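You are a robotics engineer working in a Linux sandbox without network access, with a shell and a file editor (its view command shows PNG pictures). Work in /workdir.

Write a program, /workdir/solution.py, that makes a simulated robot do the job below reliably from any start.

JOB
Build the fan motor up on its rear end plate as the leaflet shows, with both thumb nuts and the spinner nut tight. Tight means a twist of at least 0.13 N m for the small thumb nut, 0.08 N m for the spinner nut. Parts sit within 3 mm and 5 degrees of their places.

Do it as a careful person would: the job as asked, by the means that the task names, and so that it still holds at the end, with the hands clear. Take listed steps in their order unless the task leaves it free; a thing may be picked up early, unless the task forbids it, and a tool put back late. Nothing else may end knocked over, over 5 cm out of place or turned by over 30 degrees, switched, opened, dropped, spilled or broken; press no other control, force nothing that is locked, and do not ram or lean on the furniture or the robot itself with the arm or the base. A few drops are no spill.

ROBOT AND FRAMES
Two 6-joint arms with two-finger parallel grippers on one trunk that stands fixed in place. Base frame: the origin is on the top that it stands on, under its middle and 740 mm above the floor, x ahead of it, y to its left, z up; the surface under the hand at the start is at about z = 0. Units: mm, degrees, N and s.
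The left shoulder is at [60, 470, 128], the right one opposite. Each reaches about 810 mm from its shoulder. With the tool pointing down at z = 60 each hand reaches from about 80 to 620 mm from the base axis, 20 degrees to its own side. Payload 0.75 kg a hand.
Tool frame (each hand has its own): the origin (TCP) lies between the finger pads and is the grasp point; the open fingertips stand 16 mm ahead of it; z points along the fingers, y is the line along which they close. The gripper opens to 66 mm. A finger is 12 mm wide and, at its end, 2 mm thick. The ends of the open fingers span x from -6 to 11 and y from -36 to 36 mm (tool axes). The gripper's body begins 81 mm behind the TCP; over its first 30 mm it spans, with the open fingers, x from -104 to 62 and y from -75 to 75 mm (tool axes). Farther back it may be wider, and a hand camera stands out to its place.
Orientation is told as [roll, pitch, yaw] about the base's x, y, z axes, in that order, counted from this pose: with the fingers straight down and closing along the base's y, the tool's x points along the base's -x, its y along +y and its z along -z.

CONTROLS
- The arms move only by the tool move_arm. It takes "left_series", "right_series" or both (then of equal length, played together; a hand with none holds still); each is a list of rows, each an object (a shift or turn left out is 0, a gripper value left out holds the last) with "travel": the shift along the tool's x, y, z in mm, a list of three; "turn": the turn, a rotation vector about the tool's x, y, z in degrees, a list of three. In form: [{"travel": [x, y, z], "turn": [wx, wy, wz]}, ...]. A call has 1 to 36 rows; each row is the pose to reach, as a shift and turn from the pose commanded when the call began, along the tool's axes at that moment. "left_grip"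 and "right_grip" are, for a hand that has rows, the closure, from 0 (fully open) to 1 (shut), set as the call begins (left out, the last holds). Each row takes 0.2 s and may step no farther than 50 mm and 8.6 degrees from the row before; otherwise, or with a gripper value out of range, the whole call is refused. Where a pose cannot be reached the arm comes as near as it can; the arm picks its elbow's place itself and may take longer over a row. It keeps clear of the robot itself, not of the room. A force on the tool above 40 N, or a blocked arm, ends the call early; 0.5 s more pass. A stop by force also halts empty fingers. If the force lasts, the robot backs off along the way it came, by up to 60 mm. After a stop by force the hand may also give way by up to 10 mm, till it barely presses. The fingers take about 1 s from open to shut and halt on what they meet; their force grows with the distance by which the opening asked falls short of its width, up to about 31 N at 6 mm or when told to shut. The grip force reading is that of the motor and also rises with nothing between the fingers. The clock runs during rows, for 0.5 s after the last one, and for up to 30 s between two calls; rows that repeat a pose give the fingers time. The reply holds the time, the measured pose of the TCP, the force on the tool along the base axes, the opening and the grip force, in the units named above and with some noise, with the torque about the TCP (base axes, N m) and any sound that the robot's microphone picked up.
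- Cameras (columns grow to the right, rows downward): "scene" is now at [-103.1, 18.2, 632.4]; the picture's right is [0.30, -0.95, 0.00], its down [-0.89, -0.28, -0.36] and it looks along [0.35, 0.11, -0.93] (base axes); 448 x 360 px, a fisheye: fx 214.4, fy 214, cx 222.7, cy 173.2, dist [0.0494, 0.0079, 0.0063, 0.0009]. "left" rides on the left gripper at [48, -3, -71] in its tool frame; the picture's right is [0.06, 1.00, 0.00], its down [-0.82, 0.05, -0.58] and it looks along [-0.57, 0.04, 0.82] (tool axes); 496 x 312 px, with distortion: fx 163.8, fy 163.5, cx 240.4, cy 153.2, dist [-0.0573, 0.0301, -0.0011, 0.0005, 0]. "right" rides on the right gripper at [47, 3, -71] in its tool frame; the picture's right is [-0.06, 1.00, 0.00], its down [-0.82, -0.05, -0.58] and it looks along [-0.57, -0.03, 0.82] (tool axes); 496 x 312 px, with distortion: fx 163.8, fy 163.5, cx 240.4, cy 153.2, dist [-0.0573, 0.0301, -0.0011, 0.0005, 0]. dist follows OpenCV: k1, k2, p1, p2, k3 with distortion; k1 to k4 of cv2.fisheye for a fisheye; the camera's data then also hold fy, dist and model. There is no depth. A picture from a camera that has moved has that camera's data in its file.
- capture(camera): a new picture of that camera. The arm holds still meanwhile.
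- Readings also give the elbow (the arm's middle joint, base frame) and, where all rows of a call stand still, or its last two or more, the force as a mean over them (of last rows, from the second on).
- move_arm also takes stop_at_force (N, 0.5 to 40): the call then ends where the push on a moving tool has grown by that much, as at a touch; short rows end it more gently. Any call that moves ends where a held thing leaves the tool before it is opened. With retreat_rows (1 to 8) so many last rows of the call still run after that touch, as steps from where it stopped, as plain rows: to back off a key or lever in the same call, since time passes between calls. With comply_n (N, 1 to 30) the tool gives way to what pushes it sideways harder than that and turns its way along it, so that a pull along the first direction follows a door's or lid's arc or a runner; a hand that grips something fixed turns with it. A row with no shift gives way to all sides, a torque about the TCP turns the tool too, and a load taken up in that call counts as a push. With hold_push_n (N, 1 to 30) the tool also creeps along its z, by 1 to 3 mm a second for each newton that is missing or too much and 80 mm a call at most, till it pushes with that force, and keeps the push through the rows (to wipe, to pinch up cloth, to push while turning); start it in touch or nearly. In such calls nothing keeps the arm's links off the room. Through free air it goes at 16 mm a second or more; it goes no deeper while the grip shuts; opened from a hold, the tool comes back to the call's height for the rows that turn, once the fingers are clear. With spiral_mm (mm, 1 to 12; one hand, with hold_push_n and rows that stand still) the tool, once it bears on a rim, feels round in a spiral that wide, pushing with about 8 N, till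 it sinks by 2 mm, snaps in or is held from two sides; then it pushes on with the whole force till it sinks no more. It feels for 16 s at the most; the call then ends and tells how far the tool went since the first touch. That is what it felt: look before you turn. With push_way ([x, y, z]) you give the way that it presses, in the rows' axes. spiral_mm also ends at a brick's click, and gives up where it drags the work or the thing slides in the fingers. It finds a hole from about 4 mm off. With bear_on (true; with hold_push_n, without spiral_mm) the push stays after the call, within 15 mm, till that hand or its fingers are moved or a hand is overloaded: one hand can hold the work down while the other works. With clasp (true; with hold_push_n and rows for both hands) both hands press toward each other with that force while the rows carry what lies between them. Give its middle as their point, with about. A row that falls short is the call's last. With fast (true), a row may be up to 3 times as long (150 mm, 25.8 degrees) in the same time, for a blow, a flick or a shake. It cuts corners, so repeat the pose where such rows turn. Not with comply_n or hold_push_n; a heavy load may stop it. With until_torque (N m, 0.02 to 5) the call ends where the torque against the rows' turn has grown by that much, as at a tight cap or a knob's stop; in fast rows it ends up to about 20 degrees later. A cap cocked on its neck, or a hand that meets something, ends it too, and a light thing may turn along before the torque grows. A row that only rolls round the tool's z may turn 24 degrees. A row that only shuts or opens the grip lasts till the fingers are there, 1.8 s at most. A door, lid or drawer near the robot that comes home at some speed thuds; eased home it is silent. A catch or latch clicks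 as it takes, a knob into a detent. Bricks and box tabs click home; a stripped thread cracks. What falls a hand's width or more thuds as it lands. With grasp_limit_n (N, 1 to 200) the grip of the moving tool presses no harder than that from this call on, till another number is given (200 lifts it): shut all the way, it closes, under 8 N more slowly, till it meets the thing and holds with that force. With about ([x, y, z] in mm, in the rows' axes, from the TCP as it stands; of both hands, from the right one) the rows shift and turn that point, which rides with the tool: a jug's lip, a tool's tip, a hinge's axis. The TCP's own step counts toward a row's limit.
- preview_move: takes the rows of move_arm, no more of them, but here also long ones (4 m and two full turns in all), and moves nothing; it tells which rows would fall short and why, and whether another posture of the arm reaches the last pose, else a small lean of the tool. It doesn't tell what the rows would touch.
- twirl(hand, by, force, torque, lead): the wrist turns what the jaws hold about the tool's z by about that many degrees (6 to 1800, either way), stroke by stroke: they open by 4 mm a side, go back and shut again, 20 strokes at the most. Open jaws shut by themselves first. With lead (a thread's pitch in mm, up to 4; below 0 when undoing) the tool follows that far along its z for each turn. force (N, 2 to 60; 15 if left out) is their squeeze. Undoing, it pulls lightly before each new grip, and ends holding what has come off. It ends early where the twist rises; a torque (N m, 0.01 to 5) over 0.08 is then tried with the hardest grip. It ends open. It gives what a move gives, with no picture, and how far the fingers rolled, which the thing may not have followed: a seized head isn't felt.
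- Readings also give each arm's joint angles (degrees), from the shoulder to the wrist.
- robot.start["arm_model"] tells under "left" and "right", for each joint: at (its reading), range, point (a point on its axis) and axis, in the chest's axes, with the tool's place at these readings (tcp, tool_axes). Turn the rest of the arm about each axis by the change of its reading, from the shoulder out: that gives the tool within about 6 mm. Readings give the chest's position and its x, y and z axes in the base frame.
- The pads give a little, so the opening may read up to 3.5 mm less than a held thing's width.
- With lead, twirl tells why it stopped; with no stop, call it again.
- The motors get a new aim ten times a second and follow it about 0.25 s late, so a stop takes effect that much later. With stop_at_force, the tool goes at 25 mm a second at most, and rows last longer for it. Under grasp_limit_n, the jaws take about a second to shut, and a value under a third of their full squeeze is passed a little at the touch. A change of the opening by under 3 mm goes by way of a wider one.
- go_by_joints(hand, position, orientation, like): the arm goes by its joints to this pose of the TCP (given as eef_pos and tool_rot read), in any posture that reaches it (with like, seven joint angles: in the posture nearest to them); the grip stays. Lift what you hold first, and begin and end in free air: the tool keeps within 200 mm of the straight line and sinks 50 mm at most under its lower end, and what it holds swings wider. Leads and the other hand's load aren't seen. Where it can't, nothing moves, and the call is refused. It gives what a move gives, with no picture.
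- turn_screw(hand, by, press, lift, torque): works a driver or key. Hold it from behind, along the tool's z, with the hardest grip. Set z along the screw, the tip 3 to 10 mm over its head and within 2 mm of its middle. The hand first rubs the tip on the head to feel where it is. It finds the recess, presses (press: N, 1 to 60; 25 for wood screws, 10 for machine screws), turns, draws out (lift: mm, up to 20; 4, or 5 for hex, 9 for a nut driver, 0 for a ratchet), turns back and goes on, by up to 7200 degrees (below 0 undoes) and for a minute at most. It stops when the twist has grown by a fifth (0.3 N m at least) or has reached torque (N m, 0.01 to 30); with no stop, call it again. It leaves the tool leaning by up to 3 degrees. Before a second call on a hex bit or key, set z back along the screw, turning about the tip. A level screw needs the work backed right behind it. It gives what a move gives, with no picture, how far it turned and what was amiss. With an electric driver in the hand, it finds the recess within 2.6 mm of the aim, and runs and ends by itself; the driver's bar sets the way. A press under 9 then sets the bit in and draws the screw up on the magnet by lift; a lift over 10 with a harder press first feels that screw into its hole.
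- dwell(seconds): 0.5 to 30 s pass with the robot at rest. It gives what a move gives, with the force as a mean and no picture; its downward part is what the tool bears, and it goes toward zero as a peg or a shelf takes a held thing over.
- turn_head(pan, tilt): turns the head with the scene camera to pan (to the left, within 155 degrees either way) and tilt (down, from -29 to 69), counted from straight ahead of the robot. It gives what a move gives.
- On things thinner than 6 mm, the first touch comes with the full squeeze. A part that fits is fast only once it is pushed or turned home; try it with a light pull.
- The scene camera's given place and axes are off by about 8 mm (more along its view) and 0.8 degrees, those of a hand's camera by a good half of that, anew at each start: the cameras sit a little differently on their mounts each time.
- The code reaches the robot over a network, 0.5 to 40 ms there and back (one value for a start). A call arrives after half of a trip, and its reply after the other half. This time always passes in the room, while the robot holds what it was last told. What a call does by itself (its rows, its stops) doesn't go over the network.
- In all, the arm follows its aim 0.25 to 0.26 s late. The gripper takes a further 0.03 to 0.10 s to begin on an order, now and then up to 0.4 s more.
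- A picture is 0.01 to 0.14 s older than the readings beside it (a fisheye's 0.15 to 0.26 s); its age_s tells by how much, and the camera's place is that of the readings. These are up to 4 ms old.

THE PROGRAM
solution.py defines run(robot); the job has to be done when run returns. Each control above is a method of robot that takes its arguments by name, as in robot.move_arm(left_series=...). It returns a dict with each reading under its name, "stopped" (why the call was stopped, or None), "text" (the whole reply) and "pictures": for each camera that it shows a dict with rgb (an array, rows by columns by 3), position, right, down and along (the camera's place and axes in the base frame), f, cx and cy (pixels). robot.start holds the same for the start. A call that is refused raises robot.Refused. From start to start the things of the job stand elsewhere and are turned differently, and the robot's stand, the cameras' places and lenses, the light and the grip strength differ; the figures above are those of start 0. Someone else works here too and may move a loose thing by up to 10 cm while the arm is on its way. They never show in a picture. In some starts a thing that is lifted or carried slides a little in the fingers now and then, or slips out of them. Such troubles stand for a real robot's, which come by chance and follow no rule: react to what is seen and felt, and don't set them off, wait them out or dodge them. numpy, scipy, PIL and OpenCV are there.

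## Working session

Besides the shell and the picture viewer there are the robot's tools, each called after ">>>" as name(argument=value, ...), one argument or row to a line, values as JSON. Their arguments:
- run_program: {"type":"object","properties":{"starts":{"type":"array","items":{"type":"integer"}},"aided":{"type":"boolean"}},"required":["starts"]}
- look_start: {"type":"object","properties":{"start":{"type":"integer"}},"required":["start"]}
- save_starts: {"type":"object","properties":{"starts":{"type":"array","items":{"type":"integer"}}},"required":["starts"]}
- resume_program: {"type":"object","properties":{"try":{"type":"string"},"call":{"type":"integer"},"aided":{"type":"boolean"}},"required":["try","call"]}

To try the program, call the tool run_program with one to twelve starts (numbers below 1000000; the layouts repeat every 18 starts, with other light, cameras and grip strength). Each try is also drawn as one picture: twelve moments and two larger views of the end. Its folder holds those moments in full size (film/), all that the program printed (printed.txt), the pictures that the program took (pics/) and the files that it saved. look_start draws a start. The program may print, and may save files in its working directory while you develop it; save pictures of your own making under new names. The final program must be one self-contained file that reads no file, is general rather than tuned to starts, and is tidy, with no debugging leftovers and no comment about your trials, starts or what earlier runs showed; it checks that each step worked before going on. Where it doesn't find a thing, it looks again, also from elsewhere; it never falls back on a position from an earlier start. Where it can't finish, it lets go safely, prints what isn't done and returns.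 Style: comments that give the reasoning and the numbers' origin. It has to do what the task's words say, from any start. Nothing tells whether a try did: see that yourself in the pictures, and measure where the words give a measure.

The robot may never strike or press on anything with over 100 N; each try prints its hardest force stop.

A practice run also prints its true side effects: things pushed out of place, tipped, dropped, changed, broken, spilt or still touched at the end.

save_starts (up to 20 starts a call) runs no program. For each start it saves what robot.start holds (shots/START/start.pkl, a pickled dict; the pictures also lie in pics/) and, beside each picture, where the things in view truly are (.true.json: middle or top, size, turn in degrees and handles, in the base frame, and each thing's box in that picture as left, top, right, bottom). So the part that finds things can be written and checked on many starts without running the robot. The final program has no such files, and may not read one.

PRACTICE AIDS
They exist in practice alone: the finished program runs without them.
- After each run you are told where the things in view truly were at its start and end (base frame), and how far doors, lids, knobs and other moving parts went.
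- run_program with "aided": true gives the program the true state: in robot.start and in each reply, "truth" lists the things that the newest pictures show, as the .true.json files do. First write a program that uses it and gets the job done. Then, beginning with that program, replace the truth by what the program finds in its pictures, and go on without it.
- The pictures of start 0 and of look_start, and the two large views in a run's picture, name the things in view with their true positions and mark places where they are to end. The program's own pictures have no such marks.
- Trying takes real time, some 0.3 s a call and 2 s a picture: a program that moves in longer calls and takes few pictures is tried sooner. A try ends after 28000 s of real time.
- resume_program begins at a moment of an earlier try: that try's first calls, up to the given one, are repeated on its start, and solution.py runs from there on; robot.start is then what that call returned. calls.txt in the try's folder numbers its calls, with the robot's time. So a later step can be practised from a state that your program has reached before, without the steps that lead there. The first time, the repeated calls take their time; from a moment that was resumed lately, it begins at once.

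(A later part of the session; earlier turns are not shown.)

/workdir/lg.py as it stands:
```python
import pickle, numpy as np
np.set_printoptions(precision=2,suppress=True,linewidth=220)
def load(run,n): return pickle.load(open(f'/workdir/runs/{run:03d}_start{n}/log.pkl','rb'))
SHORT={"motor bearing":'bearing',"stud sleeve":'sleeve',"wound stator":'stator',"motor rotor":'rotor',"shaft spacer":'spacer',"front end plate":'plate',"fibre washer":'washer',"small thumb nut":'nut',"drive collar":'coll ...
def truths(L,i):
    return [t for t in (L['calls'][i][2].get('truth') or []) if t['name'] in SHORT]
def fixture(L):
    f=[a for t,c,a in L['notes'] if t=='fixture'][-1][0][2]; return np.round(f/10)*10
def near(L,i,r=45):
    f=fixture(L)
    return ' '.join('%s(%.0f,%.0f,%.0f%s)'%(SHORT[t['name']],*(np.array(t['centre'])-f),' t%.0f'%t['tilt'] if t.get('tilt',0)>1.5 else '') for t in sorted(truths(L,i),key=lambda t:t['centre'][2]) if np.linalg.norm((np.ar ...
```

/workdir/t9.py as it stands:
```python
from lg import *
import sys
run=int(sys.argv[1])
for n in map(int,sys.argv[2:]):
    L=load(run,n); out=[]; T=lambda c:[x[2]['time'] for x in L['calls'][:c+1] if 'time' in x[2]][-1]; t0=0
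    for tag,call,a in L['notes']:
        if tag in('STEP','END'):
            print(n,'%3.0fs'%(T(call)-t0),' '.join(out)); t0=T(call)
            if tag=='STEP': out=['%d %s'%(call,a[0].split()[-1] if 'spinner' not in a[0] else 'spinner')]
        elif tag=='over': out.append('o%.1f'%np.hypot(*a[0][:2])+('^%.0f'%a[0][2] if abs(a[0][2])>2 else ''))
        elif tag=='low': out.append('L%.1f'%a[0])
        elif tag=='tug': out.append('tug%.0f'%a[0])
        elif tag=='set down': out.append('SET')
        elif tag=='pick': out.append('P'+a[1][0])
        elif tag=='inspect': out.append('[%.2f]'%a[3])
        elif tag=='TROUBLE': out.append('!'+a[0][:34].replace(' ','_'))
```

>>> run_program(
  starts=[2,17,0,7,8,10,15,16],
  aided=true,
)

```text
start 2: the program ran to its end; ended at 2160 s after 1496 calls; force stops 0; side effects: none; picture: runs/030_start2/film.png
truly, at the start (base frame, mm): motor bearing middle [253.0, 178.0, 21.0], turned -109.0 degrees; motor bearing middle [270.0, 229.0, 21.0], turned -109.0 degrees; stud sleeve middle [168.0, 139.0, 8.0], turned 88.0 degrees; stud sleeve middle [264.0, 60.0, 8.0], turned 42.0 degrees; stud sleeve middle [404.0, 75.0, 8.0], turned 46.0 degrees; wound stator middle [389.0, 3.0, 18.0], turned 64.0 degrees; motor rotor middle [127.0, 54.0, 64.0], turned 7.0 degrees; shaft spacer middle [325.0, 301.0, 7.0], turned -128.0 degrees; front end plate middle [224.0, 333.0, 5.0], turned 76.0 degrees; fibre washer middle [406.0, 241.0, 18.0], turned -92.0 degrees; fibre washer middle [370.0, 242.0, 18.0], turned -92.0 degrees; drive collar middle [449.0, -250.0, 5.0], turned -14.0 degrees; fan impeller middle [415.0, -138.0, 11.0], turned -92.0 degrees; small thumb nut middle [389.0, -281.0, 7.0],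 turned 118.0 degrees; spinner nut middle [255.0, 15.0, 12.0], turned -70.0 degrees; rotor block middle [275.0, -95.0, 13.0], turned -90.0 degrees
truly, at the end (base frame, mm): stud sleeve middle [287.0, 53.0, 74.0], turned -111.0 degrees; stud sleeve middle [333.0, 7.0, 74.0], turned 119.0 degrees; stud sleeve middle [333.0, 7.0, 38.0], turned -20.0 degrees; stud sleeve middle [287.0, 53.0, 38.0], turned 92.0 degrees; wound stator middle [310.0, 30.0, 56.0], turned -90.0 degrees; motor rotor middle [310.0, 30.0, 85.0], turned -47.0 degrees; front end plate middle [310.0, 30.0, 86.0], turned 90.0 degrees; fan impeller middle [310.0, 30.0, 130.0], turned 34.0 degrees; small thumb nut middle [287.0, 53.0, 96.0], turned -63.0 degrees; small thumb nut middle [333.0, 7.0, 96.0], turned -66.0 degrees; spinner nut middle [310.0, 30.0, 153.0], turned 11.0 degrees; wide wedge middle [261.0, -384.0, 26.0], turned -90.0 degrees; wide wedge middle [297.0, -384.0, 26.0], turned -90.0 degrees; wide wedge middle [261.0, -346.0, 26.0], turned -90.0 degrees; wide wedge middle [297.0, -346.0, 26.0], turned -90.0 degrees; wide wedge middle [333.0, -384.0, 26.0], turned -90.0 degrees

start 17: the program ran to its end; ended at 2215 s after 1489 calls; force stops 0; side effects: none; picture: runs/030_start17/film.png
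truly, at the start (base frame, mm): motor bearing middle [225.0, 133.0, 21.0], turned -69.0 degrees; motor bearing middle [205.0, 183.0, 21.0], turned -69.0 degrees; stud sleeve middle [148.0, 172.0, 8.0], turned -28.0 degrees; stud sleeve middle [440.0, 87.0, 8.0], turned 171.0 degrees; stud sleeve middle [291.0, 9.0, 8.0], turned 9.0 degrees; stud sleeve middle [256.0, 295.0, 8.0], turned -125.0 degrees; wound stator middle [178.0, 327.0, 18.0], turned -128.0 degrees; motor rotor middle [297.0, 215.0, 64.0], turned -175.0 degrees; shaft spacer middle [254.0, 363.0, 7.0], turned 112.0 degrees; front end plate middle [394.0, 294.0, 24.0], turned 21.0 degrees; drive collar middle [145.0, 107.0, 5.0], turned -7.0 degrees; fan impeller middle [389.0, -126.0, 11.0], turned -78.0 degrees; small thumb nut middle [255.0, 9.0, 7.0], turned 172.0 degrees; spinner nut middle [140.0, -111.0, 12.0], turned 105.0 degrees; narrow wedge middle [297.0, -646.0, 26.0], turned -90.0 degrees; stator leaflet middle [559.0, -490.0, 133.0], turned -90.0 degrees
truly, at the end (base frame, mm): stud sleeve middle [333.0, 57.0, 38.0], turned 54.0 degrees; stud sleeve middle [333.0, 57.0, 74.0], turned -49.0 degrees; wound stator middle [310.0, 80.0, 56.0], turned -90.0 degrees; shaft spacer middle [310.0, 80.0, 73.0], turned -157.0 degrees; front end plate middle [310.0, 80.0, 86.0], turned 90.0 degrees; fibre washer middle [333.0, 57.0, 88.0], turned -137.0 degrees; fan impeller middle [311.0, 80.0, 130.0], turned 79.0 degrees; small thumb nut middle [333.0, 57.0, 96.0], turned -134.0 degrees; spinner nut middle [310.0, 80.0, 153.0], turned -99.0 degrees; wide wedge middle [261.0, -334.0, 26.0], turned -90.0 degrees; wide wedge middle [297.0, -334.0, 26.0], turned -90.0 degrees; wide wedge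 middle [333.0, -334.0, 26.0], turned -90.0 degrees; wide wedge middle [261.0, -296.0, 26.0], turned -90.0 degrees; wide wedge middle [297.0, -296.0, 26.0], turned -90.0 degrees; wide wedge middle [369.0, -334.0, 26.0], turned -90.0 degrees; wide wedge middle [333.0, -296.0, 26.0], turned -90.0 degrees
Trying again, as the thumb nut is not between the fingers.

start 0: the program ran to its end; ended at 2084 s after 1441 calls; force stops 0; side effects: none; picture: runs/030_start0/film.png
truly, at the start (base frame, mm): motor bearing middle [121.0, 87.0, 21.0], turned -92.0 degrees; motor bearing middle [123.0, 141.0, 21.0], turned -92.0 degrees; stud sleeve middle [184.0, 20.0, 8.0], turned 19.0 degrees; stud sleeve middle [172.0, 82.0, 8.0], turned 125.0 degrees; stud sleeve middle [158.0, -55.0, 8.0], turned -5.0 degrees; stud sleeve middle [267.0, 443.0, 8.0], turned -149.0 degrees; wound stator middle [425.0, 357.0, 18.0], turned 90.0 degrees; motor rotor middle [343.0, -190.0, 64.0], turned 70.0 degrees; shaft spacer middle [216.0, 44.0, 7.0], turned -60.0 degrees; front end plate middle [374.0, 105.0, 9.0], turned -38.0 degrees; fibre washer middle [365.0, 280.0, 18.0], turned -69.0 degrees; fibre washer middle [331.0, 267.0, 18.0], turned -69.0 degrees; drive collar middle [437.0, 11.0, 5.0], turned 72.0 degrees; fan impeller middle [413.0, -85.0, 11.0], turned -91.0 degrees; small thumb nut middle [241.0, 223.0, 7.0], turned -146.0 degrees; small thumb nut middle [366.0, 22.0, 7.0], turned -139.0 degrees
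truly, at the end (base frame, mm): stud sleeve middle [333.0, 57.0, 38.0], turned 154.0 degrees; stud sleeve middle [333.0, 57.0, 74.0], turned 25.0 degrees; wound stator middle [310.0, 80.0, 56.0], turned 90.0 degrees; motor rotor middle [310.0, 80.0, 85.0], turned -27.0 degrees; shaft spacer middle [310.0, 81.0, 73.0], turned 22.0 degrees; front end plate middle [310.0, 80.0, 86.0], turned -90.0 degrees; fan impeller middle [310.0, 80.0, 130.0], turned 157.0 degrees; small thumb nut middle [333.0, 57.0, 96.0], turned -165.0 degrees; spinner nut middle [310.0, 80.0, 153.0], turned -116.0 degrees; wide wedge middle [261.0, -334.0, 26.0], turned -90.0 degrees; wide wedge middle [297.0, -334.0, 26.0], turned -90.0 degrees; wide wedge middle [333.0, -334.0, 26.0], turned -90.0 degrees; wide wedge middle [261.0, -296.0, 26.0], turned -90.0 degrees; wide wedge middle [297.0, -296.0, 26.0], turned -90.0 degrees; wide wedge middle [369.0, -334.0, 26.0], turned -90.0 degrees; wide wedge middle [333.0, -296.0, 26.0], turned -90.0 degrees

start 7: the program ran to its end; ended at 2220 s after 1487 calls; force stops 0; side effects: none; picture: runs/030_start7/film.png
truly, at the start (base frame, mm): motor bearing middle [246.0, 190.0, 21.0], turned -89.0 degrees; motor bearing middle [245.0, 244.0, 21.0], turned -89.0 degrees; stud sleeve middle [112.0, 163.0, 8.0], turned -7.0 degrees; stud sleeve middle [389.0, 43.0, 8.0], turned 127.0 degrees; wound stator middle [364.0, 397.0, 18.0], turned -53.0 degrees; motor rotor middle [310.0, -189.0, 64.0], turned -125.0 degrees; shaft spacer middle [176.0, 269.0, 7.0], turned -19.0 degrees; front end plate middle [201.0, 98.0, 5.0], turned 71.0 degrees; drive collar middle [434.0, 39.0, 5.0], turned 180.0 degrees; fan impeller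 middle [395.0, -62.0, 11.0], turned -73.0 degrees; small thumb nut middle [416.0, 109.0, 7.0], turned -105.0 degrees; small thumb nut middle [294.0, 182.0, 7.0], turned 112.0 degrees; spinner nut middle [485.0, -192.0, 12.0], turned 34.0 degrees; bearing rest middle [245.0, 217.0, 9.0], turned -89.0 degrees; parts rest middle [375.0, 240.0, 9.0], turned -82.0 degrees; wide wedge middle [297.0, -334.0, 26.0], turned -90.0 degrees
truly, at the end (base frame, mm): stud sleeve middle [333.0, 57.0, 74.0], turned -10.0 degrees; stud sleeve middle [333.0, 57.0, 38.0], turned 142.0 degrees; wound stator middle [310.0, 80.0, 56.0], turned -90.0 degrees; motor rotor middle [310.0, 80.0, 85.0], turned 89.0 degrees; front end plate middle [310.0, 80.0, 86.0], turned -90.0 degrees; fan impeller middle [310.0, 80.0, 130.0], turned 147.0 degrees; small thumb nut middle [333.0, 57.0, 96.0], turned 17.0 degrees; spinner nut middle [310.0, 80.0, 153.0], turned -50.0 degrees; wide wedge middle [261.0, -334.0, 26.0], turned -90.0 degrees; wide wedge middle [297.0, -334.0, 26.0], turned -90.0 degrees; wide wedge middle [333.0, -334.0, 26.0], turned -90.0 degrees; wide wedge middle [261.0, -296.0, 26.0], turned -90.0 degrees; wide wedge middle [297.0, -296.0, 26.0], turned -90.0 degrees; wide wedge middle [369.0, -334.0, 26.0], turned -90.0 degrees; wide wedge middle [333.0, -296.0, 26.0], turned -90.0 degrees; wide wedge block middle [315.0, -315.0, 9.0], turned -90.0 degrees
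Trying again, as stopped in row 13 (left hand): the held thing left the tool; the commanded pose is now the measured one.
Trying again, as the front end plate has slipped out of the fingers.

start 8: the program ran to its end; ended at 1205 s after 873 calls; force stops 0; side effects: none; picture: runs/030_start8/film.png
truly, at the start (base frame, mm): motor bearing middle [222.0, 238.0, 21.0], turned -99.0 degrees; motor bearing middle [230.0, 291.0, 21.0], turned -99.0 degrees; stud sleeve middle [223.0, 7.0, 8.0], turned -130.0 degrees; stud sleeve middle [388.0, 43.0, 8.0], turned 167.0 degrees; stud sleeve middle [218.0, 82.0, 8.0], turned -77.0 degrees; wound stator middle [397.0, 392.0, 18.0], turned -159.0 degrees; motor rotor middle [298.0, 156.0, 64.0], turned 52.0 degrees; shaft spacer middle [308.0, 347.0, 7.0], turned 81.0 degrees; front end plate middle [153.0, 274.0, 5.0], turned -79.0 degrees; fibre washer middle [407.0, 236.0, 18.0], turned -78.0 degrees; fibre washer middle [372.0, 228.0, 18.0], turned -78.0 degrees; drive collar middle [167.0, -170.0, 5.0], turned -56.0 degrees; fan impeller middle [351.0, -154.0, 11.0], turned -88.0 degrees; small thumb nut middle [281.0, 210.0, 7.0], turned -96.0 degrees; small thumb nut middle [188.0, 124.0, 7.0], turned 78.0 degrees; spinner nut middle [122.0, 73.0, 12.0], turned 54.0 degrees
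truly, at the end (base frame, mm): stud sleeve middle [333.0, 57.0, 74.0], turned -115.0 degrees; stud sleeve middle [333.0, 57.0, 38.0], turned 166.0 degrees; wound stator middle [310.0, 80.0, 56.0], turned -90.0 degrees; motor rotor middle [310.0, 80.0, 85.0], turned 95.0 degrees; shaft spacer middle [310.0, 79.0, 73.0], turned 94.0 degrees; front end plate middle [310.0, 80.0, 86.0], turned -90.0 degrees; fibre washer middle [287.0, 103.0, 88.0], turned -142.0 degrees; fibre washer middle [333.0, 57.0, 88.0], turned -147.0 degrees; drive collar middle [167.0, -170.0, 5.0], turned -56.0 degrees; fan impeller middle [351.0, -154.0, 11.0], turned -88.0 degrees; small thumb nut middle [333.0, 57.0, 96.0], turned 97.0 degrees; spinner nut middle [122.0, 73.0, 12.0], turned 54.0 degrees; wide wedge middle [261.0, -334.0, 26.0], turned -90.0 degrees; wide wedge middle [297.0, -334.0, 26.0], turned -90.0 degrees; wide wedge middle [261.0, -296.0, 26.0], turned -90.0 degrees; wide wedge middle [297.0, -296.0, 26.0], turned -90.0 degrees
Trying again, as a sleeve was not where it had been.
Trying again, as stopped in row 1 (left hand): the held thing left the tool; the commanded pose is now the measured one.
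Trying again, as the thumb nut is not between the fingers.
Trying again, as the thumb nut is not between the fingers.
Trying again, as the thumb nut is not between the fingers.
Trying again, as the thumb nut is not between the fingers.
Trying again, as the thumb nut is not between the fingers.
Stopped, as the thumb nut could not be fitted. Not done: thumb nut, thumb nut, blue collar, impeller, spinner nut

start 10: the program ran to its end; ended at 1970 s after 1335 calls; force stops 0; side effects: none; picture: runs/030_start10/film.png
truly, at the start (base frame, mm): motor bearing middle [272.0, 215.0, 21.0], turned -90.0 degrees; motor bearing middle [271.0, 269.0, 21.0], turned -90.0 degrees; stud sleeve middle [389.0, 40.0, 8.0], turned -24.0 degrees; stud sleeve middle [439.0, 97.0, 8.0], turned -8.0 degrees; stud sleeve middle [261.0, 17.0, 8.0], turned 79.0 degrees; wound stator middle [62.0, 206.0, 18.0], turned 86.0 degrees; motor rotor middle [183.0, 80.0, 64.0], turned 33.0 degrees; shaft spacer middle [445.0, 62.0, 7.0], turned -43.0 degrees; front end plate middle [359.0, 293.0, 22.0], turned 78.0 degrees; drive collar middle [387.0, 128.0, 5.0], turned 84.0 degrees; fan impeller middle [395.0, -72.0, 11.0], turned -84.0 degrees; small thumb nut middle [218.0, -64.0, 7.0], turned 164.0 degrees; small thumb nut middle [292.0, -244.0, 7.0], turned -12.0 degrees; spinner nut middle [146.0, -97.0, 12.0], turned 180.0 degrees; wide wedge middle [297.0, -334.0, 26.0], turned -90.0 degrees; wide wedge middle [333.0, -334.0, 26.0], turned -90.0 degrees
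truly, at the end (base frame, mm): stud sleeve middle [287.0, 103.0, 38.0], turned -9.0 degrees; stud sleeve middle [333.0, 57.0, 74.0], turned -8.0 degrees; stud sleeve middle [333.0, 57.0, 38.0], turned -176.0 degrees; wound stator middle [310.0, 80.0, 56.0], turned 90.0 degrees; shaft spacer middle [310.0, 80.0, 73.0], turned 49.0 degrees; front end plate middle [310.0, 80.0, 86.0], turned 90.0 degrees; fibre washer middle [333.0, 57.0, 88.0], turned -138.0 degrees; fan impeller middle [310.0, 80.0, 130.0], turned -147.0 degrees; small thumb nut middle [333.0, 57.0, 96.0], turned -142.0 degrees; spinner nut middle [310.0, 80.0, 153.0], turned 164.0 degrees; wide wedge middle [261.0, -334.0, 26.0], turned -90.0 degrees; wide wedge middle [297.0, -334.0, 26.0], turned -90.0 degrees; wide wedge middle [333.0, -334.0, 26.0], turned -90.0 degrees; wide wedge middle [261.0, -296.0, 26.0], turned -90.0 degrees; wide wedge middle [297.0, -296.0, 26.0], turned -90.0 degrees; wide wedge middle [369.0, -334.0, 26.0], turned -90.0 degrees
Trying again, as a thumb nut was not where it had been.

start 15: the program ran to its end; ended at 2106 s after 1401 calls; force stops 0; side effects: none; picture: runs/030_start15/film.png
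truly, at the start (base frame, mm): motor bearing middle [194.0, 124.0, 21.0], turned -87.0 degrees; motor bearing middle [191.0, 177.0, 21.0], turned -87.0 degrees; stud sleeve middle [193.0, 37.0, 8.0], turned -69.0 degrees; stud sleeve middle [353.0, 246.0, 8.0], turned -166.0 degrees; stud sleeve middle [391.0, 33.0, 8.0], turned -72.0 degrees; wound stator middle [121.0, 179.0, 18.0], turned 84.0 degrees; motor rotor middle [111.0, 38.0, 64.0], turned -171.0 degrees; shaft spacer middle [203.0, -35.0, 7.0], turned -49.0 degrees; front end plate middle [262.0, 187.0, 5.0], turned 161.0 degrees; fibre washer middle [389.0, 187.0, 18.0], turned -98.0 degrees; fibre washer middle [353.0, 192.0, 18.0], turned -98.0 degrees; drive collar middle [298.0, -37.0, 5.0], turned 179.0 degrees; fan impeller middle [337.0, -142.0, 11.0], turned 90.0 degrees; small thumb nut middle [325.0, -247.0, 7.0], turned -49.0 degrees; small thumb nut middle [243.0, -206.0, 7.0], turned 28.0 degrees; spinner nut middle [164.0, -239.0, 12.0], turned -82.0 degrees
truly, at the end (base frame, mm): stud sleeve middle [283.0, 7.0, 38.0], turned 5.0 degrees; stud sleeve middle [283.0, 7.0, 74.0], turned -122.0 degrees; wound stator middle [260.0, 30.0, 56.0], turned 90.0 degrees; motor rotor middle [260.0, 30.0, 85.0], turned -147.0 degrees; shaft spacer middle [260.0, 30.0, 73.0], turned 136.0 degrees; front end plate middle [260.0, 30.0, 86.0], turned 90.0 degrees; fibre washer middle [283.0, 7.0, 88.0], turned -138.0 degrees; fan impeller middle [261.0, 30.0, 130.0], turned 99.0 degrees; small thumb nut middle [237.0, 53.0, 96.0], turned 25.0 degrees; small thumb nut middle [283.0, 7.0, 96.0], turned 15.0 degrees; spinner nut middle [260.0, 30.0, 153.0], turned 30.0 degrees; wide wedge middle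 [247.0, -384.0, 26.0], turned -90.0 degrees; wide wedge middle [283.0, -384.0, 26.0], turned -90.0 degrees; wide wedge middle [247.0, -346.0, 26.0], turned -90.0 degrees; wide wedge middle [319.0, -384.0, 26.0], turned -90.0 degrees; wide wedge middle [283.0, -346.0, 26.0], turned -90.0 degrees

start 16: the program ran to its end; ended at 2175 s after 1417 calls; force stops 0; side effects: none; picture: runs/030_start16/film.png
truly, at the start (base frame, mm): motor bearing middle [224.0, 163.0, 21.0], turned -64.0 degrees; motor bearing middle [200.0, 212.0, 21.0], turned -64.0 degrees; stud sleeve middle [204.0, 99.0, 8.0], turned 54.0 degrees; stud sleeve middle [191.0, -31.0, 8.0], turned -2.0 degrees; stud sleeve middle [313.0, 112.0, 8.0], turned 3.0 degrees; stud sleeve middle [397.0, 102.0, 8.0], turned 60.0 degrees; wound stator middle [169.0, 33.0, 18.0], turned 50.0 degrees; motor rotor middle [133.0, 238.0, 64.0], turned 51.0 degrees; shaft spacer middle [215.0, 292.0, 7.0], turned -19.0 degrees; front end plate middle [337.0, 308.0, 15.0], turned 132.0 degrees; fibre washer middle [350.0, 278.0, 20.0], turned -78.0 degrees; fibre washer middle [315.0, 269.0, 18.0], turned -77.0 degrees; drive collar middle [431.0, -47.0, 5.0], turned -31.0 degrees; fan impeller middle [372.0, -165.0, 11.0], turned -119.0 degrees; small thumb nut middle [238.0, -37.0, 7.0], turned 140.0 degrees; spinner nut middle [386.0, 47.0, 12.0], turned 105.0 degrees
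truly, at the end (base frame, mm): stud sleeve middle [283.0, 7.0, 38.0], turned -157.0 degrees; stud sleeve middle [283.0, 7.0, 74.0], turned 28.0 degrees; wound stator middle [260.0, 30.0, 56.0], turned -90.0 degrees; motor rotor middle [260.0, 31.0, 85.0], turned 27.0 degrees; front end plate middle [260.0, 30.0, 86.0], turned 90.0 degrees; fibre washer middle [283.0, 7.0, 88.0], turned -148.0 degrees; fan impeller middle [260.0, 31.0, 130.0], turned -121.0 degrees; small thumb nut middle [237.0, 53.0, 96.0], turned 161.0 degrees; small thumb nut middle [283.0, 7.0, 96.0], turned 27.0 degrees; spinner nut middle [260.0, 31.0, 153.0], turned 64.0 degrees; wide wedge middle [247.0, -384.0, 26.0], turned -90.0 degrees; wide wedge middle [283.0, -384.0, 26.0], turned -90.0 degrees; wide wedge middle [247.0, -346.0, 26.0], turned -90.0 degrees; wide wedge middle [319.0, -384.0, 26.0], turned -90.0 degrees; wide wedge middle [211.0, -346.0, 26.0], turned -90.0 degrees; wide wedge middle [283.0, -346.0, 26.0], turned -90.0 degrees
```

```bash
cd /workdir && cat > t47.py <<'E'
from lg import *
import sys
run=int(sys.argv[1])
W=lambda a:(a+180)%360-180
for n in map(int,sys.argv[2:]):
    L=load(run,n); f=fixture(L); on=False; out=[]; lastrot=None
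    for t,c,a in L['notes']:
        if t=='STEP': on=a[0]=='spinner nut'
        if not on: continue
        if t in('on top','TROUBLE'): out.append('%d %s %s'%(c,t,a[0]))
        if t!='S': continue
        d=dict(a[4])
        if a[0]==0: continue
        i=max(k for k in range(c-6,c+1) if 'until_torque' in L['calls'][k][1])
        def rot(i):
            r=[x['yaw'] for x in truths(L,i) if x['name']=='motor rotor']; return r[0] if r else np.nan
        out.append('%s p%.0f %.3f %.0f>%.0f %s r%.0f rot%.0f m%.2f F%.0f/%.0f>%.0f/%.0f o%.1f'%(d['name'],d['pace'],a[0],a[1],a[2],'HIT' if a[3] else 'stop' if d['stop'] else '-',d['rolled'],W(rot(i-1)-rot(i)),d['moment']-d['m0'],np.hypot(*d['force'][:2]),d['force'][2],np.hypot(*d['after'][:2]),d['after'][2],d['opening']))
    print('start',n,'grip %.0f'%d['grip']); print('\n'.join(' '+o for o in out))
E
python t47.py 30 2 17 0 7 10 15 16
```

```text
start 2 grip 24
 Y28/10 p2 0.025 722>700 - r23 rot1 m0.08 F27/9>20/6 o23.1
 Y28/10 p2 0.040 700>678 - r23 rot2 m0.05 F27/9>24/7 o23.3
 W28/8/9.5 p2 0.025 678>656 - r24 rot1 m0.10 F29/8>20/10 o22.0
 W28/8/9.5 p2 0.040 656>634 - r24 rot1 m0.06 F30/9>28/9 o21.7
 Y28/10 p2 0.050 20>14 HIT r13 rot6 m-0.09 F28/8>3/-0 o22.9
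 Y28/10 p2 0.070 14>14 HIT r15 rot5 m-0.08 F27/8>3/-1 o23.2
 Y28/10 p2 0.090 14>14 HIT r11 rot6 m-0.10 F29/9>3/-1 o23.0
 Y28/10 p2 0.110 14>12 - r24 rot21 m0.11 F28/8>22/5 o23.0
 W28/8/9.5 p2 0.090 12>10 HIT r3 rot3 m-0.10 F27/8>5/0 o21.9
 W28/8/9.5 p2 0.110 10>10 - r24 rot22 m0.02 F26/9>18/9 o22.0
 W28/8/9.5 p2 0.130 10>8 - r23 rot22 m0.05 F27/8>24/8 o21.4
 W33/8/9.5 p2 0.110 8>6 - r24 rot20 m0.01 F35/9>31/10 o21.3
 W33/8/9.5 p2 0.130 6>6 - r24 rot23 m0.00 F35/9>28/9 o21.8
 W33/8/9.5 p2 0.150 6>4 - r24 rot22 m0.07 F35/9>25/11 o21.4
 W33/8/9.5 p8 0.300 4>-2 - r24 rot17 m0.06 F17/14>18/14 o21.5
 W33/8/9.5 p23 0.300 -2>-2 - r23 rot23 m0.02 F31/8>31/9 o21.3
 Y32/8 p23 0.300 -2>-2 - r45 rot15 m0.17 F30/6>32/5 o23.2
start 17 grip 22
 Y28/10 p2 0.025 698>674 - r24 rot1 m0.17 F26/9>23/6 o23.4
 Y28/10 p2 0.040 674>654 - r24 rot2 m-0.02 F26/8>23/7 o22.8
 W28/8/9.5 p2 0.025 654>630 - r24 rot1 m-0.02 F26/9>25/8 o22.1
 W28/8/9.5 p2 0.040 630>606 - r24 rot1 m0.03 F26/9>20/9 o21.2
 W28/8/9.5 p2 0.050 22>18 HIT r4 rot0 m-0.12 F28/8>2/3 o20.9
 W28/8/9.5 p2 0.070 18>16 HIT r3 rot0 m-0.08 F29/8>2/4 o21.7
 W28/8/9.5 p2 0.090 16>12 HIT r4 rot0 m-0.09 F26/9>2/3 o21.6
 W28/8/9.5 p2 0.110 12>10 HIT r3 rot2 m-0.08 F26/8>1/5 o21.6
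 W28/8/9.5 p2 0.130 10>8 - r24 rot21 m0.05 F27/9>24/10 o22.0
 Y28/10 p2 0.090 8>8 - r24 rot16 m0.10 F29/8>22/7 o23.0
 Y28/10 p2 0.110 8>8 - r24 rot23 m0.15 F27/10>25/4 o22.9
 W33/8/9.5 p2 0.110 8>8 - r24 rot23 m-0.11 F33/10>23/9 o21.3
 W33/8/9.5 p2 0.130 8>8 HIT r2 rot2 m-0.08 F33/9>1/3 o21.1
 W33/8/9.5 p2 0.150 8>6 - r24 rot22 m0.06 F32/8>31/9 o21.2
 W33/8/9.5 p8 0.300 6>-2 - r24 rot17 m0.07 F34/8>25/9 o20.9
 W33/8/9.5 p23 0.300 -2>-0 - r24 rot23 m0.02 F32/8>24/9 o21.1
 Y32/8 p23 0.300 -0>-0 - r45 rot17 m0.31 F30/7>25/-0 o23.0
start 0 grip 30
 Y28/10 p2 0.025 606>582 - r23 rot1 m0.04 F26/9>18/6 o22.7
 Y28/10 p2 0.040 582>560 - r24 rot1 m0.11 F27/10>27/6 o22.8
 W28/8/9.5 p2 0.025 560>538 - r24 rot1 m0.03 F27/9>16/12 o21.8
 W28/8/9.5 p2 0.040 538>516 - r23 rot1 m0.02 F27/6>24/7 o21.4
 Y28/10 p2 0.050 22>14 HIT r24 rot16 m-0.04 F26/10>3/1 o23.0
 Y28/10 p2 0.070 14>8 HIT r11 rot6 m-0.05 F26/9>4/0 o22.6
 Y28/10 p2 0.090 8>8 HIT r19 rot18 m-0.03 F27/8>4/0 o22.9
 Y28/10 p2 0.110 8>8 - r23 rot19 m0.08 F27/9>26/7 o23.1
 W28/8/9.5 p2 0.090 8>8 - r23 rot23 m0.07 F27/8>20/9 o22.0
 W28/8/9.5 p2 0.110 8>8 - r24 rot23 m0.06 F26/8>22/9 o20.9
 W28/8/9.5 p2 0.130 8>8 HIT r3 rot2 m-0.03 F30/8>2/3 o21.3
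 W33/8/9.5 p2 0.110 8>6 - r24 rot23 m0.00 F33/7>31/8 o21.1
 W33/8/9.5 p2 0.130 6>6 - r24 rot23 m0.02 F31/9>24/10 o21.7
 W33/8/9.5 p2 0.150 6>4 - r24 rot22 m-0.01 F34/9>28/11 o21.3
 1420 TROUBLE W the spinner nut is not between the fingers
 1422 TROUBLE W the spinner nut is not between the fingers
 Y32/8 p23 0.300 4>-0 - r45 rot19 m0.17 F32/7>27/3 o22.9
start 7 grip 32
 Y28/10 p2 0.025 584>560 - r24 rot1 m0.04 F27/8>17/2 o22.9
 Y28/10 p2 0.040 560>538 - r24 rot1 m0.04 F26/10>17/3 o22.9
 W28/8/9.5 p2 0.025 538>516 - r24 rot0 m0.04 F27/10>20/10 o21.3
 W28/8/9.5 p2 0.040 516>492 - r24 rot1 m-0.01 F27/8>22/10 o22.0
 Y28/10 p2 0.050 24>20 HIT r5 rot3 m-0.13 F27/8>3/-0 o23.1
 Y28/10 p2 0.070 20>12 HIT r16 rot10 m-0.10 F26/10>4/-1 o22.6
 Y28/10 p2 0.090 12>12 - r24 rot22 m0.15 F26/8>24/10 o22.6
 Y28/10 p2 0.110 12>10 HIT r20 rot18 m-0.06 F27/9>3/0 o22.9
 1385 TROUBLE W the spinner nut is not between the fingers
 W28/8/9.5 p2 0.110 10>10 - r24 rot23 m0.04 F28/6>18/7 o21.1
 W28/8/9.5 p2 0.130 10>10 - r24 rot22 m0.02 F26/8>22/9 o20.6
 W33/8/9.5 p2 0.110 10>6 - r24 rot20 m0.02 F31/8>26/10 o22.0
 W33/8/9.5 p2 0.130 6>4 - r24 rot23 m0.06 F33/9>23/13 o21.5
 W33/8/9.5 p2 0.150 4>4 - r24 rot22 m0.00 F32/10>31/9 o20.4
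 W33/8/9.5 p8 0.300 4>-0 - r24 rot20 m0.09 F31/8>23/11 o21.4
 W33/8/9.5 p23 0.300 -0>-0 - r24 rot24 m0.03 F31/9>25/10 o21.6
 Y32/8 p23 0.300 -0>-0 - r46 rot40 m0.15 F31/7>26/6 o22.9
start 10 grip 28
 Y28/10 p2 0.025 608>586 - r24 rot1 m0.08 F27/9>26/7 o23.0
 Y28/10 p2 0.040 586>562 - r24 rot1 m0.03 F27/9>29/7 o22.9
 W28/8/9.5 p2 0.025 562>540 - r24 rot1 m-0.05 F27/9>19/9 o22.2
 W28/8/9.5 p2 0.040 540>516 - r24 rot1 m-0.01 F27/7>21/10 o21.9
 W28/8/9.5 p2 0.050 22>14 HIT r10 rot2 m-0.15 F28/9>4/3 o20.6
 W28/8/9.5 p2 0.070 14>12 - r24 rot21 m0.03 F26/8>21/9 o21.7
 1229 TROUBLE W the spinner nut is not between the fingers
 W28/8/9.5 p2 0.110 12>10 HIT r3 rot1 m-0.08 F30/10>3/3 o21.0
 W28/8/9.5 p2 0.130 10>8 - r24 rot23 m0.03 F26/9>20/12 o21.9
 Y28/10 p2 0.090 8>8 - r24 rot21 m0.08 F29/10>21/5 o22.7
 Y28/10 p2 0.110 8>10 - r24 rot24 m0.08 F26/10>26/8 o23.1
 W33/8/9.5 p2 0.110 10>8 - r24 rot22 m0.00 F31/9>21/11 o20.9
 W33/8/9.5 p2 0.130 8>8 HIT r3 rot3 m-0.07 F33/9>1/4 o21.7
 W33/8/9.5 p2 0.150 8>6 - r24 rot22 m0.02 F32/8>25/8 o21.8
 W33/8/9.5 p8 0.300 6>0 - r24 rot16 m-0.01 F31/9>26/9 o20.6
 W33/8/9.5 p23 0.300 0>-0 - r24 rot23 m-0.03 F31/9>26/9 o21.0
 Y32/8 p23 0.300 -0>-0 - r45 rot24 m0.18 F30/6>29/6 o22.8
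start 15 grip 34
 Y28/10 p2 0.025 694>672 - r23 rot0 m0.13 F26/9>29/7 o22.7
 Y28/10 p2 0.040 672>648 - r23 rot1 m0.13 F27/9>29/9 o23.0
 W28/8/9.5 p2 0.025 648>626 - r24 rot1 m0.11 F26/9>18/10 o21.5
 W28/8/9.5 p2 0.040 626>602 - r24 rot1 m-0.02 F26/8>21/8 o21.3
 Y28/10 p2 0.050 24>14 HIT r21 rot11 m-0.08 F30/11>2/-1 o23.1
 Y28/10 p2 0.070 14>12 HIT r5 rot2 m-0.11 F30/9>1/-1 o22.8
 Y28/10 p2 0.090 12>10 HIT r22 rot19 m-0.11 F26/9>3/-0 o22.8
 Y28/10 p2 0.110 10>10 - r23 rot20 m0.09 F27/9>26/7 o23.1
 W28/8/9.5 p2 0.090 10>10 HIT r3 rot2 m-0.16 F27/7>2/6 o20.7
 W28/8/9.5 p2 0.110 10>8 - r24 rot22 m-0.02 F35/7>34/6 o20.8
 W28/8/9.5 p2 0.130 8>8 - r24 rot23 m0.03 F34/2>28/6 o21.1
 1367 TROUBLE W the spinner nut is not between the fingers
 1369 TROUBLE W the spinner nut is not between the fingers
 W33/8/9.5 p2 0.150 8>8 - r24 rot22 m0.03 F31/7>32/7 o21.0
 1382 TROUBLE W the spinner nut is not between the fingers
 1384 TROUBLE W the spinner nut is not between the fingers
 Y32/8 p23 0.300 8>-0 HIT r43 rot15 m-0.13 F31/7>5/-0 o23.0
start 16 grip 33
 Y28/10 p2 0.025 496>474 - r24 rot2 m0.05 F26/10>27/9 o22.7
 Y28/10 p2 0.040 474>452 - r23 rot1 m0.11 F28/8>28/6 o23.0
 W28/8/9.5 p2 0.025 452>430 - r24 rot1 m-0.02 F28/8>19/9 o21.7
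 1287 TROUBLE W the spinner nut is not between the fingers
 W28/8/9.5 p2 0.050 20>16 HIT r6 rot1 m-0.07 F30/7>4/0 o21.4
 W28/8/9.5 p2 0.070 16>12 HIT r5 rot1 m-0.12 F27/7>5/1 o21.1
 W28/8/9.5 p2 0.090 12>8 - r24 rot19 m-0.01 F26/8>19/10 o22.0
 1341 TROUBLE W the spinner nut is not between the fingers
 1343 TROUBLE W the spinner nut is not between the fingers
 Y28/10 p2 0.090 8>8 - r23 rot24 m0.01 F26/10>16/4 o23.0
 Y28/10 p2 0.110 8>8 HIT r9 rot9 m-0.06 F26/10>2/-0 o22.9
 W33/8/9.5 p2 0.110 8>8 - r24 rot22 m0.08 F33/9>28/9 o21.1
 W33/8/9.5 p2 0.130 8>6 - r24 rot22 m-0.04 F32/10>31/10 o20.7
 1392 TROUBLE W the spinner nut is not between the fingers
 1394 TROUBLE W the spinner nut is not between the fingers
 1401 TROUBLE W the spinner nut is not between the fingers
 Y32/8 p23 0.300 6>-2 - r46 rot29 m0.07 F31/8>24/2 o23.0
```

```bash
cd /workdir && cat t37.py; grep -n "TROUBLE\|STEP" runs/030_start8/log.txt | tail -12 | cut -c1-150; grep -n "TROUBLE" runs/030_start17/log.txt runs/030_start7/log.txt | cut -c1-150; python t9.py 30 2 17 0 7 8 10 15 16 | cut -c1-260
```

```text
from lg import *
import sys
run,n,a,b=map(int,sys.argv[1:5]); names=sys.argv[5].split(',')
L=load(run,n); f=fixture(L)
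lines={}
for l in open(f'runs/{run:03d}_start{n}/log.txt'):
    if l[0].isdigit():
        c=int(l.split()[0])
        if a<=c<=b:
            ts=' '.join('%s(%.0f,%.0f,%.0f t%.0f)'%(SHORT[t['name']][:4],*(np.array(t['centre'])-f),t.get('tilt',0)) for t in truths(L,c) if SHORT[t['name']] in names and (len(sys.argv)>6 or np.linalg.norm((np.array(t['centre'])-f)[:2])<45))
            print(l.rstrip()[:150].replace('  ',' '),'|',ts)
272:412 506s STEP sleeve
286:438 550s TROUBLE a sleeve was not where it had been 
324:497 625s STEP front end plate
354:539 672s STEP washer
380:583 730s STEP washer
414:633 789s STEP thumb nut
437:787 1056s TROUBLE stopped in row 1 (left hand): the held thing left the tool; the commanded pose is now the measured one 
439:803 1085s TROUBLE the thumb nut is not between the fingers 
441:815 1104s TROUBLE the thumb nut is not between the fingers 
443:833 1134s TROUBLE the thumb nut is not between the fingers 
445:856 1173s TROUBLE the thumb nut is not between the fingers 
447:872 1200s TROUBLE the thumb nut is not between the fingers 
runs/030_start17/log.txt:471:959 1367s TROUBLE the thumb nut is not between the fingers 
runs/030_start7/log.txt:364:577 742s TROUBLE stopped in row 13 (left hand): the held thing left the tool; the commanded pose is now the measured one 
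runs/030_start7/log.txt:366:579 748s TROUBLE the front end plate has slipped out of the fingers 
runs/030_start7/log.txt:651:1385 2054s TROUBLE W the spinner nut is not between the fingers
2 145s 
2  33s 90 bearing Pl o0.6 L3.5 o0.5 L1.7 [0.71]
2  89s 117 sleeve Pl SET Pl o0.3 L64.9 o0.5 L-1.6 [0.62]
2  47s 196 sleeve Pl o0.6 L-0.7 [0.48]
2 106s 239 stator Pl SET Pl o0.6 L49.7 o0.6 L-1.0 [0.50]
2  44s 316 rotor Pl o0.2 L-1.4 [0.64]
2  58s 354 spacer Pl o0.5 L-0.0 [0.76]
2  41s 414 bearing Pl o0.4 L-0.7 [0.75]
2  38s 453 sleeve Pl o0.4 L-0.2 [0.57]
2  45s 489 sleeve Pl o0.5 L-1.7 [0.61]
2  81s 529 plate Pl SET Pl o0.4 L24.0 o1.2 L-0.1 [0.64]
2  83s 596 washer Pl o0.4^3 L9.2 o0.7 L3.1 o2.0^4 L9.9 o0.6 L8.9 o0.4 L3.3 o1.8^4 L10.0 o1.1 L3.0 [0.67]
2  30s 673 washer Pl o0.3 L0.7 [0.56]
2 341s 700 nut Pr SET Pl o0.3 L-1.6 tug0 [0.72]
2 325s 892 nut Pr SET Pl o0.5 L-2.1 tug2 [0.57]
2  90s 1079 collar Pr SET Pl o0.2 L-1.2 [0.76]
2  85s 1141 impeller Pl SET Pl o1.3 L0.8 [0.71]
2 478s 1204 spinner Pl o0.6 L0.4 tug1 [0.57]
17 144s 
17 104s 90 bearing Pl SET Pl o0.7 L0.5 [0.79]
17  56s 158 sleeve Pl o0.6 L-2.1 [0.69]
17  45s 213 sleeve Pl o0.5 L-2.2 [0.45]
17  79s 256 stator Pl SET Pl o0.2 L-1.0 [0.54]
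17  42s 319 rotor Pl o0.1 L-1.1 [0.68]
17  80s 353 spacer Pl SET Pl o0.5 L0.2 [0.76]
17  46s 419 bearing Pl o0.5 L-1.1 [0.80]
17  48s 462 sleeve Pl o1.6 L0.3 [0.60]
17  38s 501 sleeve Pl o0.6 L-1.3 [0.64]
17  53s 533 plate Pl o0.5 L26.3 o0.7 L-0.4 [0.67]
17  41s 579 washer Pl o0.2 L-0.7 [0.71]
17  44s 614 washer Pl o0.7 L9.3 o0.6 L-1.4 [0.56]
17 287s 651 nut Pl o0.4 L-1.6 tug1 [0.71]
17 506s 813 nut Pl o0.6 L-1.8 tug2 !the_thumb_nut_is_not_between_the_f [0.65] [0.62]
17  47s 1094 collar Pl o0.2^-3 L-0.2 [0.79]
17  87s 1137 impeller Pr SET Pl o0.1 L-2.3 [0.70]
17 471s 1199 spinner Pl o0.1 L-2.7 tug2 [0.58]
0 146s 
0 147s 90 bearing Pl SET Pl o0.1 L3.2 o0.2 L4.6 o0.2 L5.1 o0.5 L3.3 o0.5 L4.9 o0.6 L5.6 o0.3 L5.6 o0.5 L5.5 o0.2 L1.3 [0.72]
0  46s 199 sleeve Pl o0.4 L-0.2 [0.53]
0  51s 243 sleeve Pl o0.6 L66.0 o0.6 L0.1 [0.59]
0  93s 292 stator Pl SET Pl o0.7 L49.9 o0.4 L50.5 o0.4 L-0.3 [0.56]
0  84s 369 rotor Pr SET Pl o0.5 L0.3 [0.61]
0  50s 427 spacer Pl o0.5 L-0.5 [0.56]
0  70s 474 bearing Pl o0.7 L31.1 o0.4 L1.5 [0.77]
0  53s 537 sleeve Pl o0.2 L30.4 o0.7 L0.2 [0.58]
0  73s 583 sleeve Pl SET Pl o0.7 L-1.5 [0.62]
0  53s 640 plate Pl o0.1 L25.5 o0.4 L0.4 [0.73]
0  46s 689 washer Pl o0.4 L0.4 [0.78]
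0  33s 723 washer Pl o0.7 L1.1 [0.64]
0 279s 750 nut Pl o0.3 L-0.1 tug1 [0.55]
0 282s 911 nut Pl o0.2 L-0.5 tug2 [0.60]
0  57s 1071 collar Pl o0.4 L-0.2 [0.71]
0  73s 1114 impeller Pl SET Pl o0.4 L-0.0 [0.60]
0 448s 1171 spinner Pl o0.7 L0.6 tug1 !W_the_spinner_nut_is_not_between_t !W_the_spinner_nut_is_not_between_t [0.58]
7 142s 
7  43s 90 bearing Pl o0.6 L0.5 [0.78]
7  61s 120 sleeve Pl o1.3 L-0.4 [0.60]
7  47s 174 sleeve Pl o0.3 L-0.7 [0.55]
7 108s 214 stator Pl o0.1 L5.2 o1.0 L4.9 o1.3^2 L5.5 o1.5 L5.6 o0.4 L-0.6 [0.57]
7  91s 310 rotor Pr SET Pl o0.5 L-1.3 [0.62]
7  70s 373 spacer Pl o0.8 L42.7 o1.1 L-0.4 [0.71]
7  53s 435 bearing Pl o0.3 L-0.7 [0.81]
7  34s 483 sleeve Pl o0.5 L0.3 [0.52]
7  57s 513 sleeve Pl o0.4 L29.5 o0.7 L-0.8 [0.68]
7 137s 558 plate Pl !stopped_in_row_13_(left_hand):_the SET !the_front_end_plate_has_slipped_ou Pl o0.3 L26.1 o0.5 L0.0 [0.74]
7  62s 646 washer Pl o1.2 L10.3 o0.3 L0.7 [0.73]
7  43s 693 washer Pl o0.5 L-1.0 [0.61]
7 315s 727 nut Pl o1.3 L0.6 tug0 [0.77]
7 274s 905 nut Pl o0.6 L0.3 tug0 [0.72]
7  47s 1061 collar Pl o0.4 L0.3 [0.76]
7  91s 1100 impeller Pr SET Pl o0.2^3 L-1.0 [0.59]
7 545s 1164 spinner Pr SET Pl o0.9 L-0.5 tug1 !W_the_spinner_nut_is_not_between_t [0.56]
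8 143s 
8  36s 90 bearing Pl o0.5 L1.6 [0.78]
8  50s 117 sleeve Pl o0.6 L0.1 [0.60]
8  48s 163 sleeve Pl o0.5 L66.0 o0.7 L-1.0 [0.51]
8  52s 209 stator Pl o1.0 L-0.5 [0.54]
8  35s 251 rotor Pl o0.2 L-0.3 [0.65]
8  56s 280 spacer Pl o0.7 L44.7 o0.5 L1.0 [0.75]
8  41s 333 bearing Pl o0.4 L1.3 [0.83]
8  45s 372 sleeve Pl o0.3^-2 L-1.7 [0.54]
8 119s 412 sleeve Pl !a_sleeve_was_not_where_it_had_been Pl o1.3 L34.7 o0.4 L33.4 o0.5 L2.8 o1.4 L2.5 [0.63]
8  48s 497 plate Pl o0.8 L24.9 o0.5 L0.2 [0.70]
8  57s 539 washer Pl o0.4^2 L9.2 o0.4 L-0.2 [0.71]
8  59s 583 washer Pl o0.5 L10.2 o0.5 L10.0 o0.4 L9.8 o0.6 L0.1 [0.58]
8 416s 633 nut Pl o0.6 L-0.9 tug1 !stopped_in_row_1_(left_hand):_the_ [0.72] !the_thumb_nut_is_not_between_the_f [0.77] !the_thumb_nut_is_not_between_the_f [0.75] !the_thumb_nut_is_not_between_the_f [0.75] !the_thumb_nut_is_not_between_the_f [0.76] !the_thumb_
10 144s 
10 102s 90 bearing Pl SET Pl o0.4 L1.1 [0.79]
10  62s 158 sleeve Pl o0.4 L-0.6 [0.60]
10  46s 211 sleeve Pl o0.1 L-0.0 [0.58]
10  51s 255 stator Pl o0.2 L0.0 [0.57]
10  36s 300 rotor Pl o0.3 L-1.1 [0.60]
10  54s 331 spacer Pl o0.4 L-0.1 [0.61]
10  50s 382 bearing Pl o0.7 L-0.6 [0.80]
10  43s 428 sleeve Pl o0.2 L-0.2 [0.50]
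10  47s 467 sleeve Pl o2.2 L-0.4 [0.66]
10  53s 505 plate Pl o0.4 L25.1 o0.5 L0.1 [0.78]
10  43s 553 washer Pl o0.2 L0.6 [0.73]
10  48s 587 washer Pl o0.9 L8.7 o0.6 L1.8 [0.59]
10 303s 626 nut Pl !a_thumb_nut_was_not_where_it_had_b Pl o0.4 L-1.3 tug1 [0.58]
10 332s 796 nut Pr SET Pl o0.5 L-0.8 tug2 [0.62]
10  43s 978 collar Pl o0.5 L-0.1 [0.73]
10  67s 1015 impeller Pl SET Pl o0.2 L-0.8 [0.59]
10 444s 1069 spinner Pl o0.3 L-0.3 tug1 !W_the_spinner_nut_is_not_between_t [0.56]
15 148s 
15  46s 90 bearing Pl o0.4 L4.1 o0.7 L4.5 o0.1 L4.9 o0.2 L1.5 [0.75]
15  60s 128 sleeve Pl o0.4 L0.3 [0.55]
15  51s 181 sleeve Pl o0.2 L0.3 [0.59]
15  88s 224 stator Pl SET Pl o0.6 L-0.1 [0.55]
15  40s 291 rotor Pl o0.4 L0.2 [0.64]
15  56s 325 spacer Pl o0.5 L0.0 [0.65]
15  49s 376 bearing Pl o0.3 L0.2 [0.76]
15  38s 421 sleeve Pl o0.3 L0.4 [0.50]
15  81s 454 sleeve Pr SET Pl o0.4 L0.4 [0.65]
15  45s 512 plate Pl o0.5 L27.0 o0.6 L0.6 [0.70]
15  58s 552 washer Pl o0.6 L8.8 o1.3^2 L10.1 o0.5 L1.1 [0.75]
15  37s 598 washer Pl o0.5 L0.7 [0.53]
15 344s 628 nut Pr SET Pl o0.5 L0.2 tug1 [0.58]
15 370s 821 nut Pr SET Pl o0.7 L2.2 tug1 [0.58]
15  41s 1030 collar Pl o0.3 L0.6 [0.74]
15  79s 1064 impeller Pr SET Pl o0.6 L0.5 [0.54]
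15 474s 1119 spinner Pr SET Pl o0.6 L1.0 tug1 !W_the_spinner_nut_is_not_between_t !W_the_spinner_nut_is_not_between_t !W_the_spinner_nut_is_not_between_t !W_the_spinner_nut_is_not_between_t [0.58]
16 148s 
16 112s 90 bearing Pl SET Pl o0.6 L5.3 o0.6 L1.9 [0.75]
16  74s 162 sleeve Pl o1.5 L67.1 o0.2 L0.7 [0.70]
16  55s 226 sleeve Pl o0.9 L-0.5 [0.57]
16  60s 274 stator Pl o0.6 L-0.6 [0.51]
16  80s 316 rotor Pl SET Pl o0.6 L-0.5 [0.62]
16  67s 374 spacer Pl o1.5 L-0.8 [0.67]
16  69s 435 bearing Pl o0.9^-3 L1.4 [0.80]
16  49s 494 sleeve Pl o1.5^-4 L-0.6 [0.52]
16  57s 534 sleeve Pl o1.1 L31.5 o0.3 L-0.4 [0.71]
16  69s 579 plate Pl o0.6 L24.2 o1.4 L0.9 [0.65]
16  35s 629 washer Pl o0.6 L-0.3 [0.77]
16  35s 659 washer Pl o0.2 L0.2 [0.58]
16 363s 688 nut Pr SET Pl o0.1 L-0.6 tug0 [0.63]
16 293s 885 nut Pl o0.4 L-0.8 tug0 [0.59]
16 100s 1046 collar Pr SET Pl o0.3 L0.1 [0.76]
16  91s 1112 impeller Pr SET Pl o0.4 L-0.6 [0.59]
16 418s 1172 spinner Pl o0.6 L-0.0 tug1 !W_the_spinner_nut_is_not_between_t !W_the_spinner_nut_is_not_between_t !W_the_spinner_nut_is_not_between_t !W_the_spinner_nut_is_not_between_t !W_the_spinner_nut_is_not_between_t !W_the_spinner_nut_is_not_between_t [0.5
```

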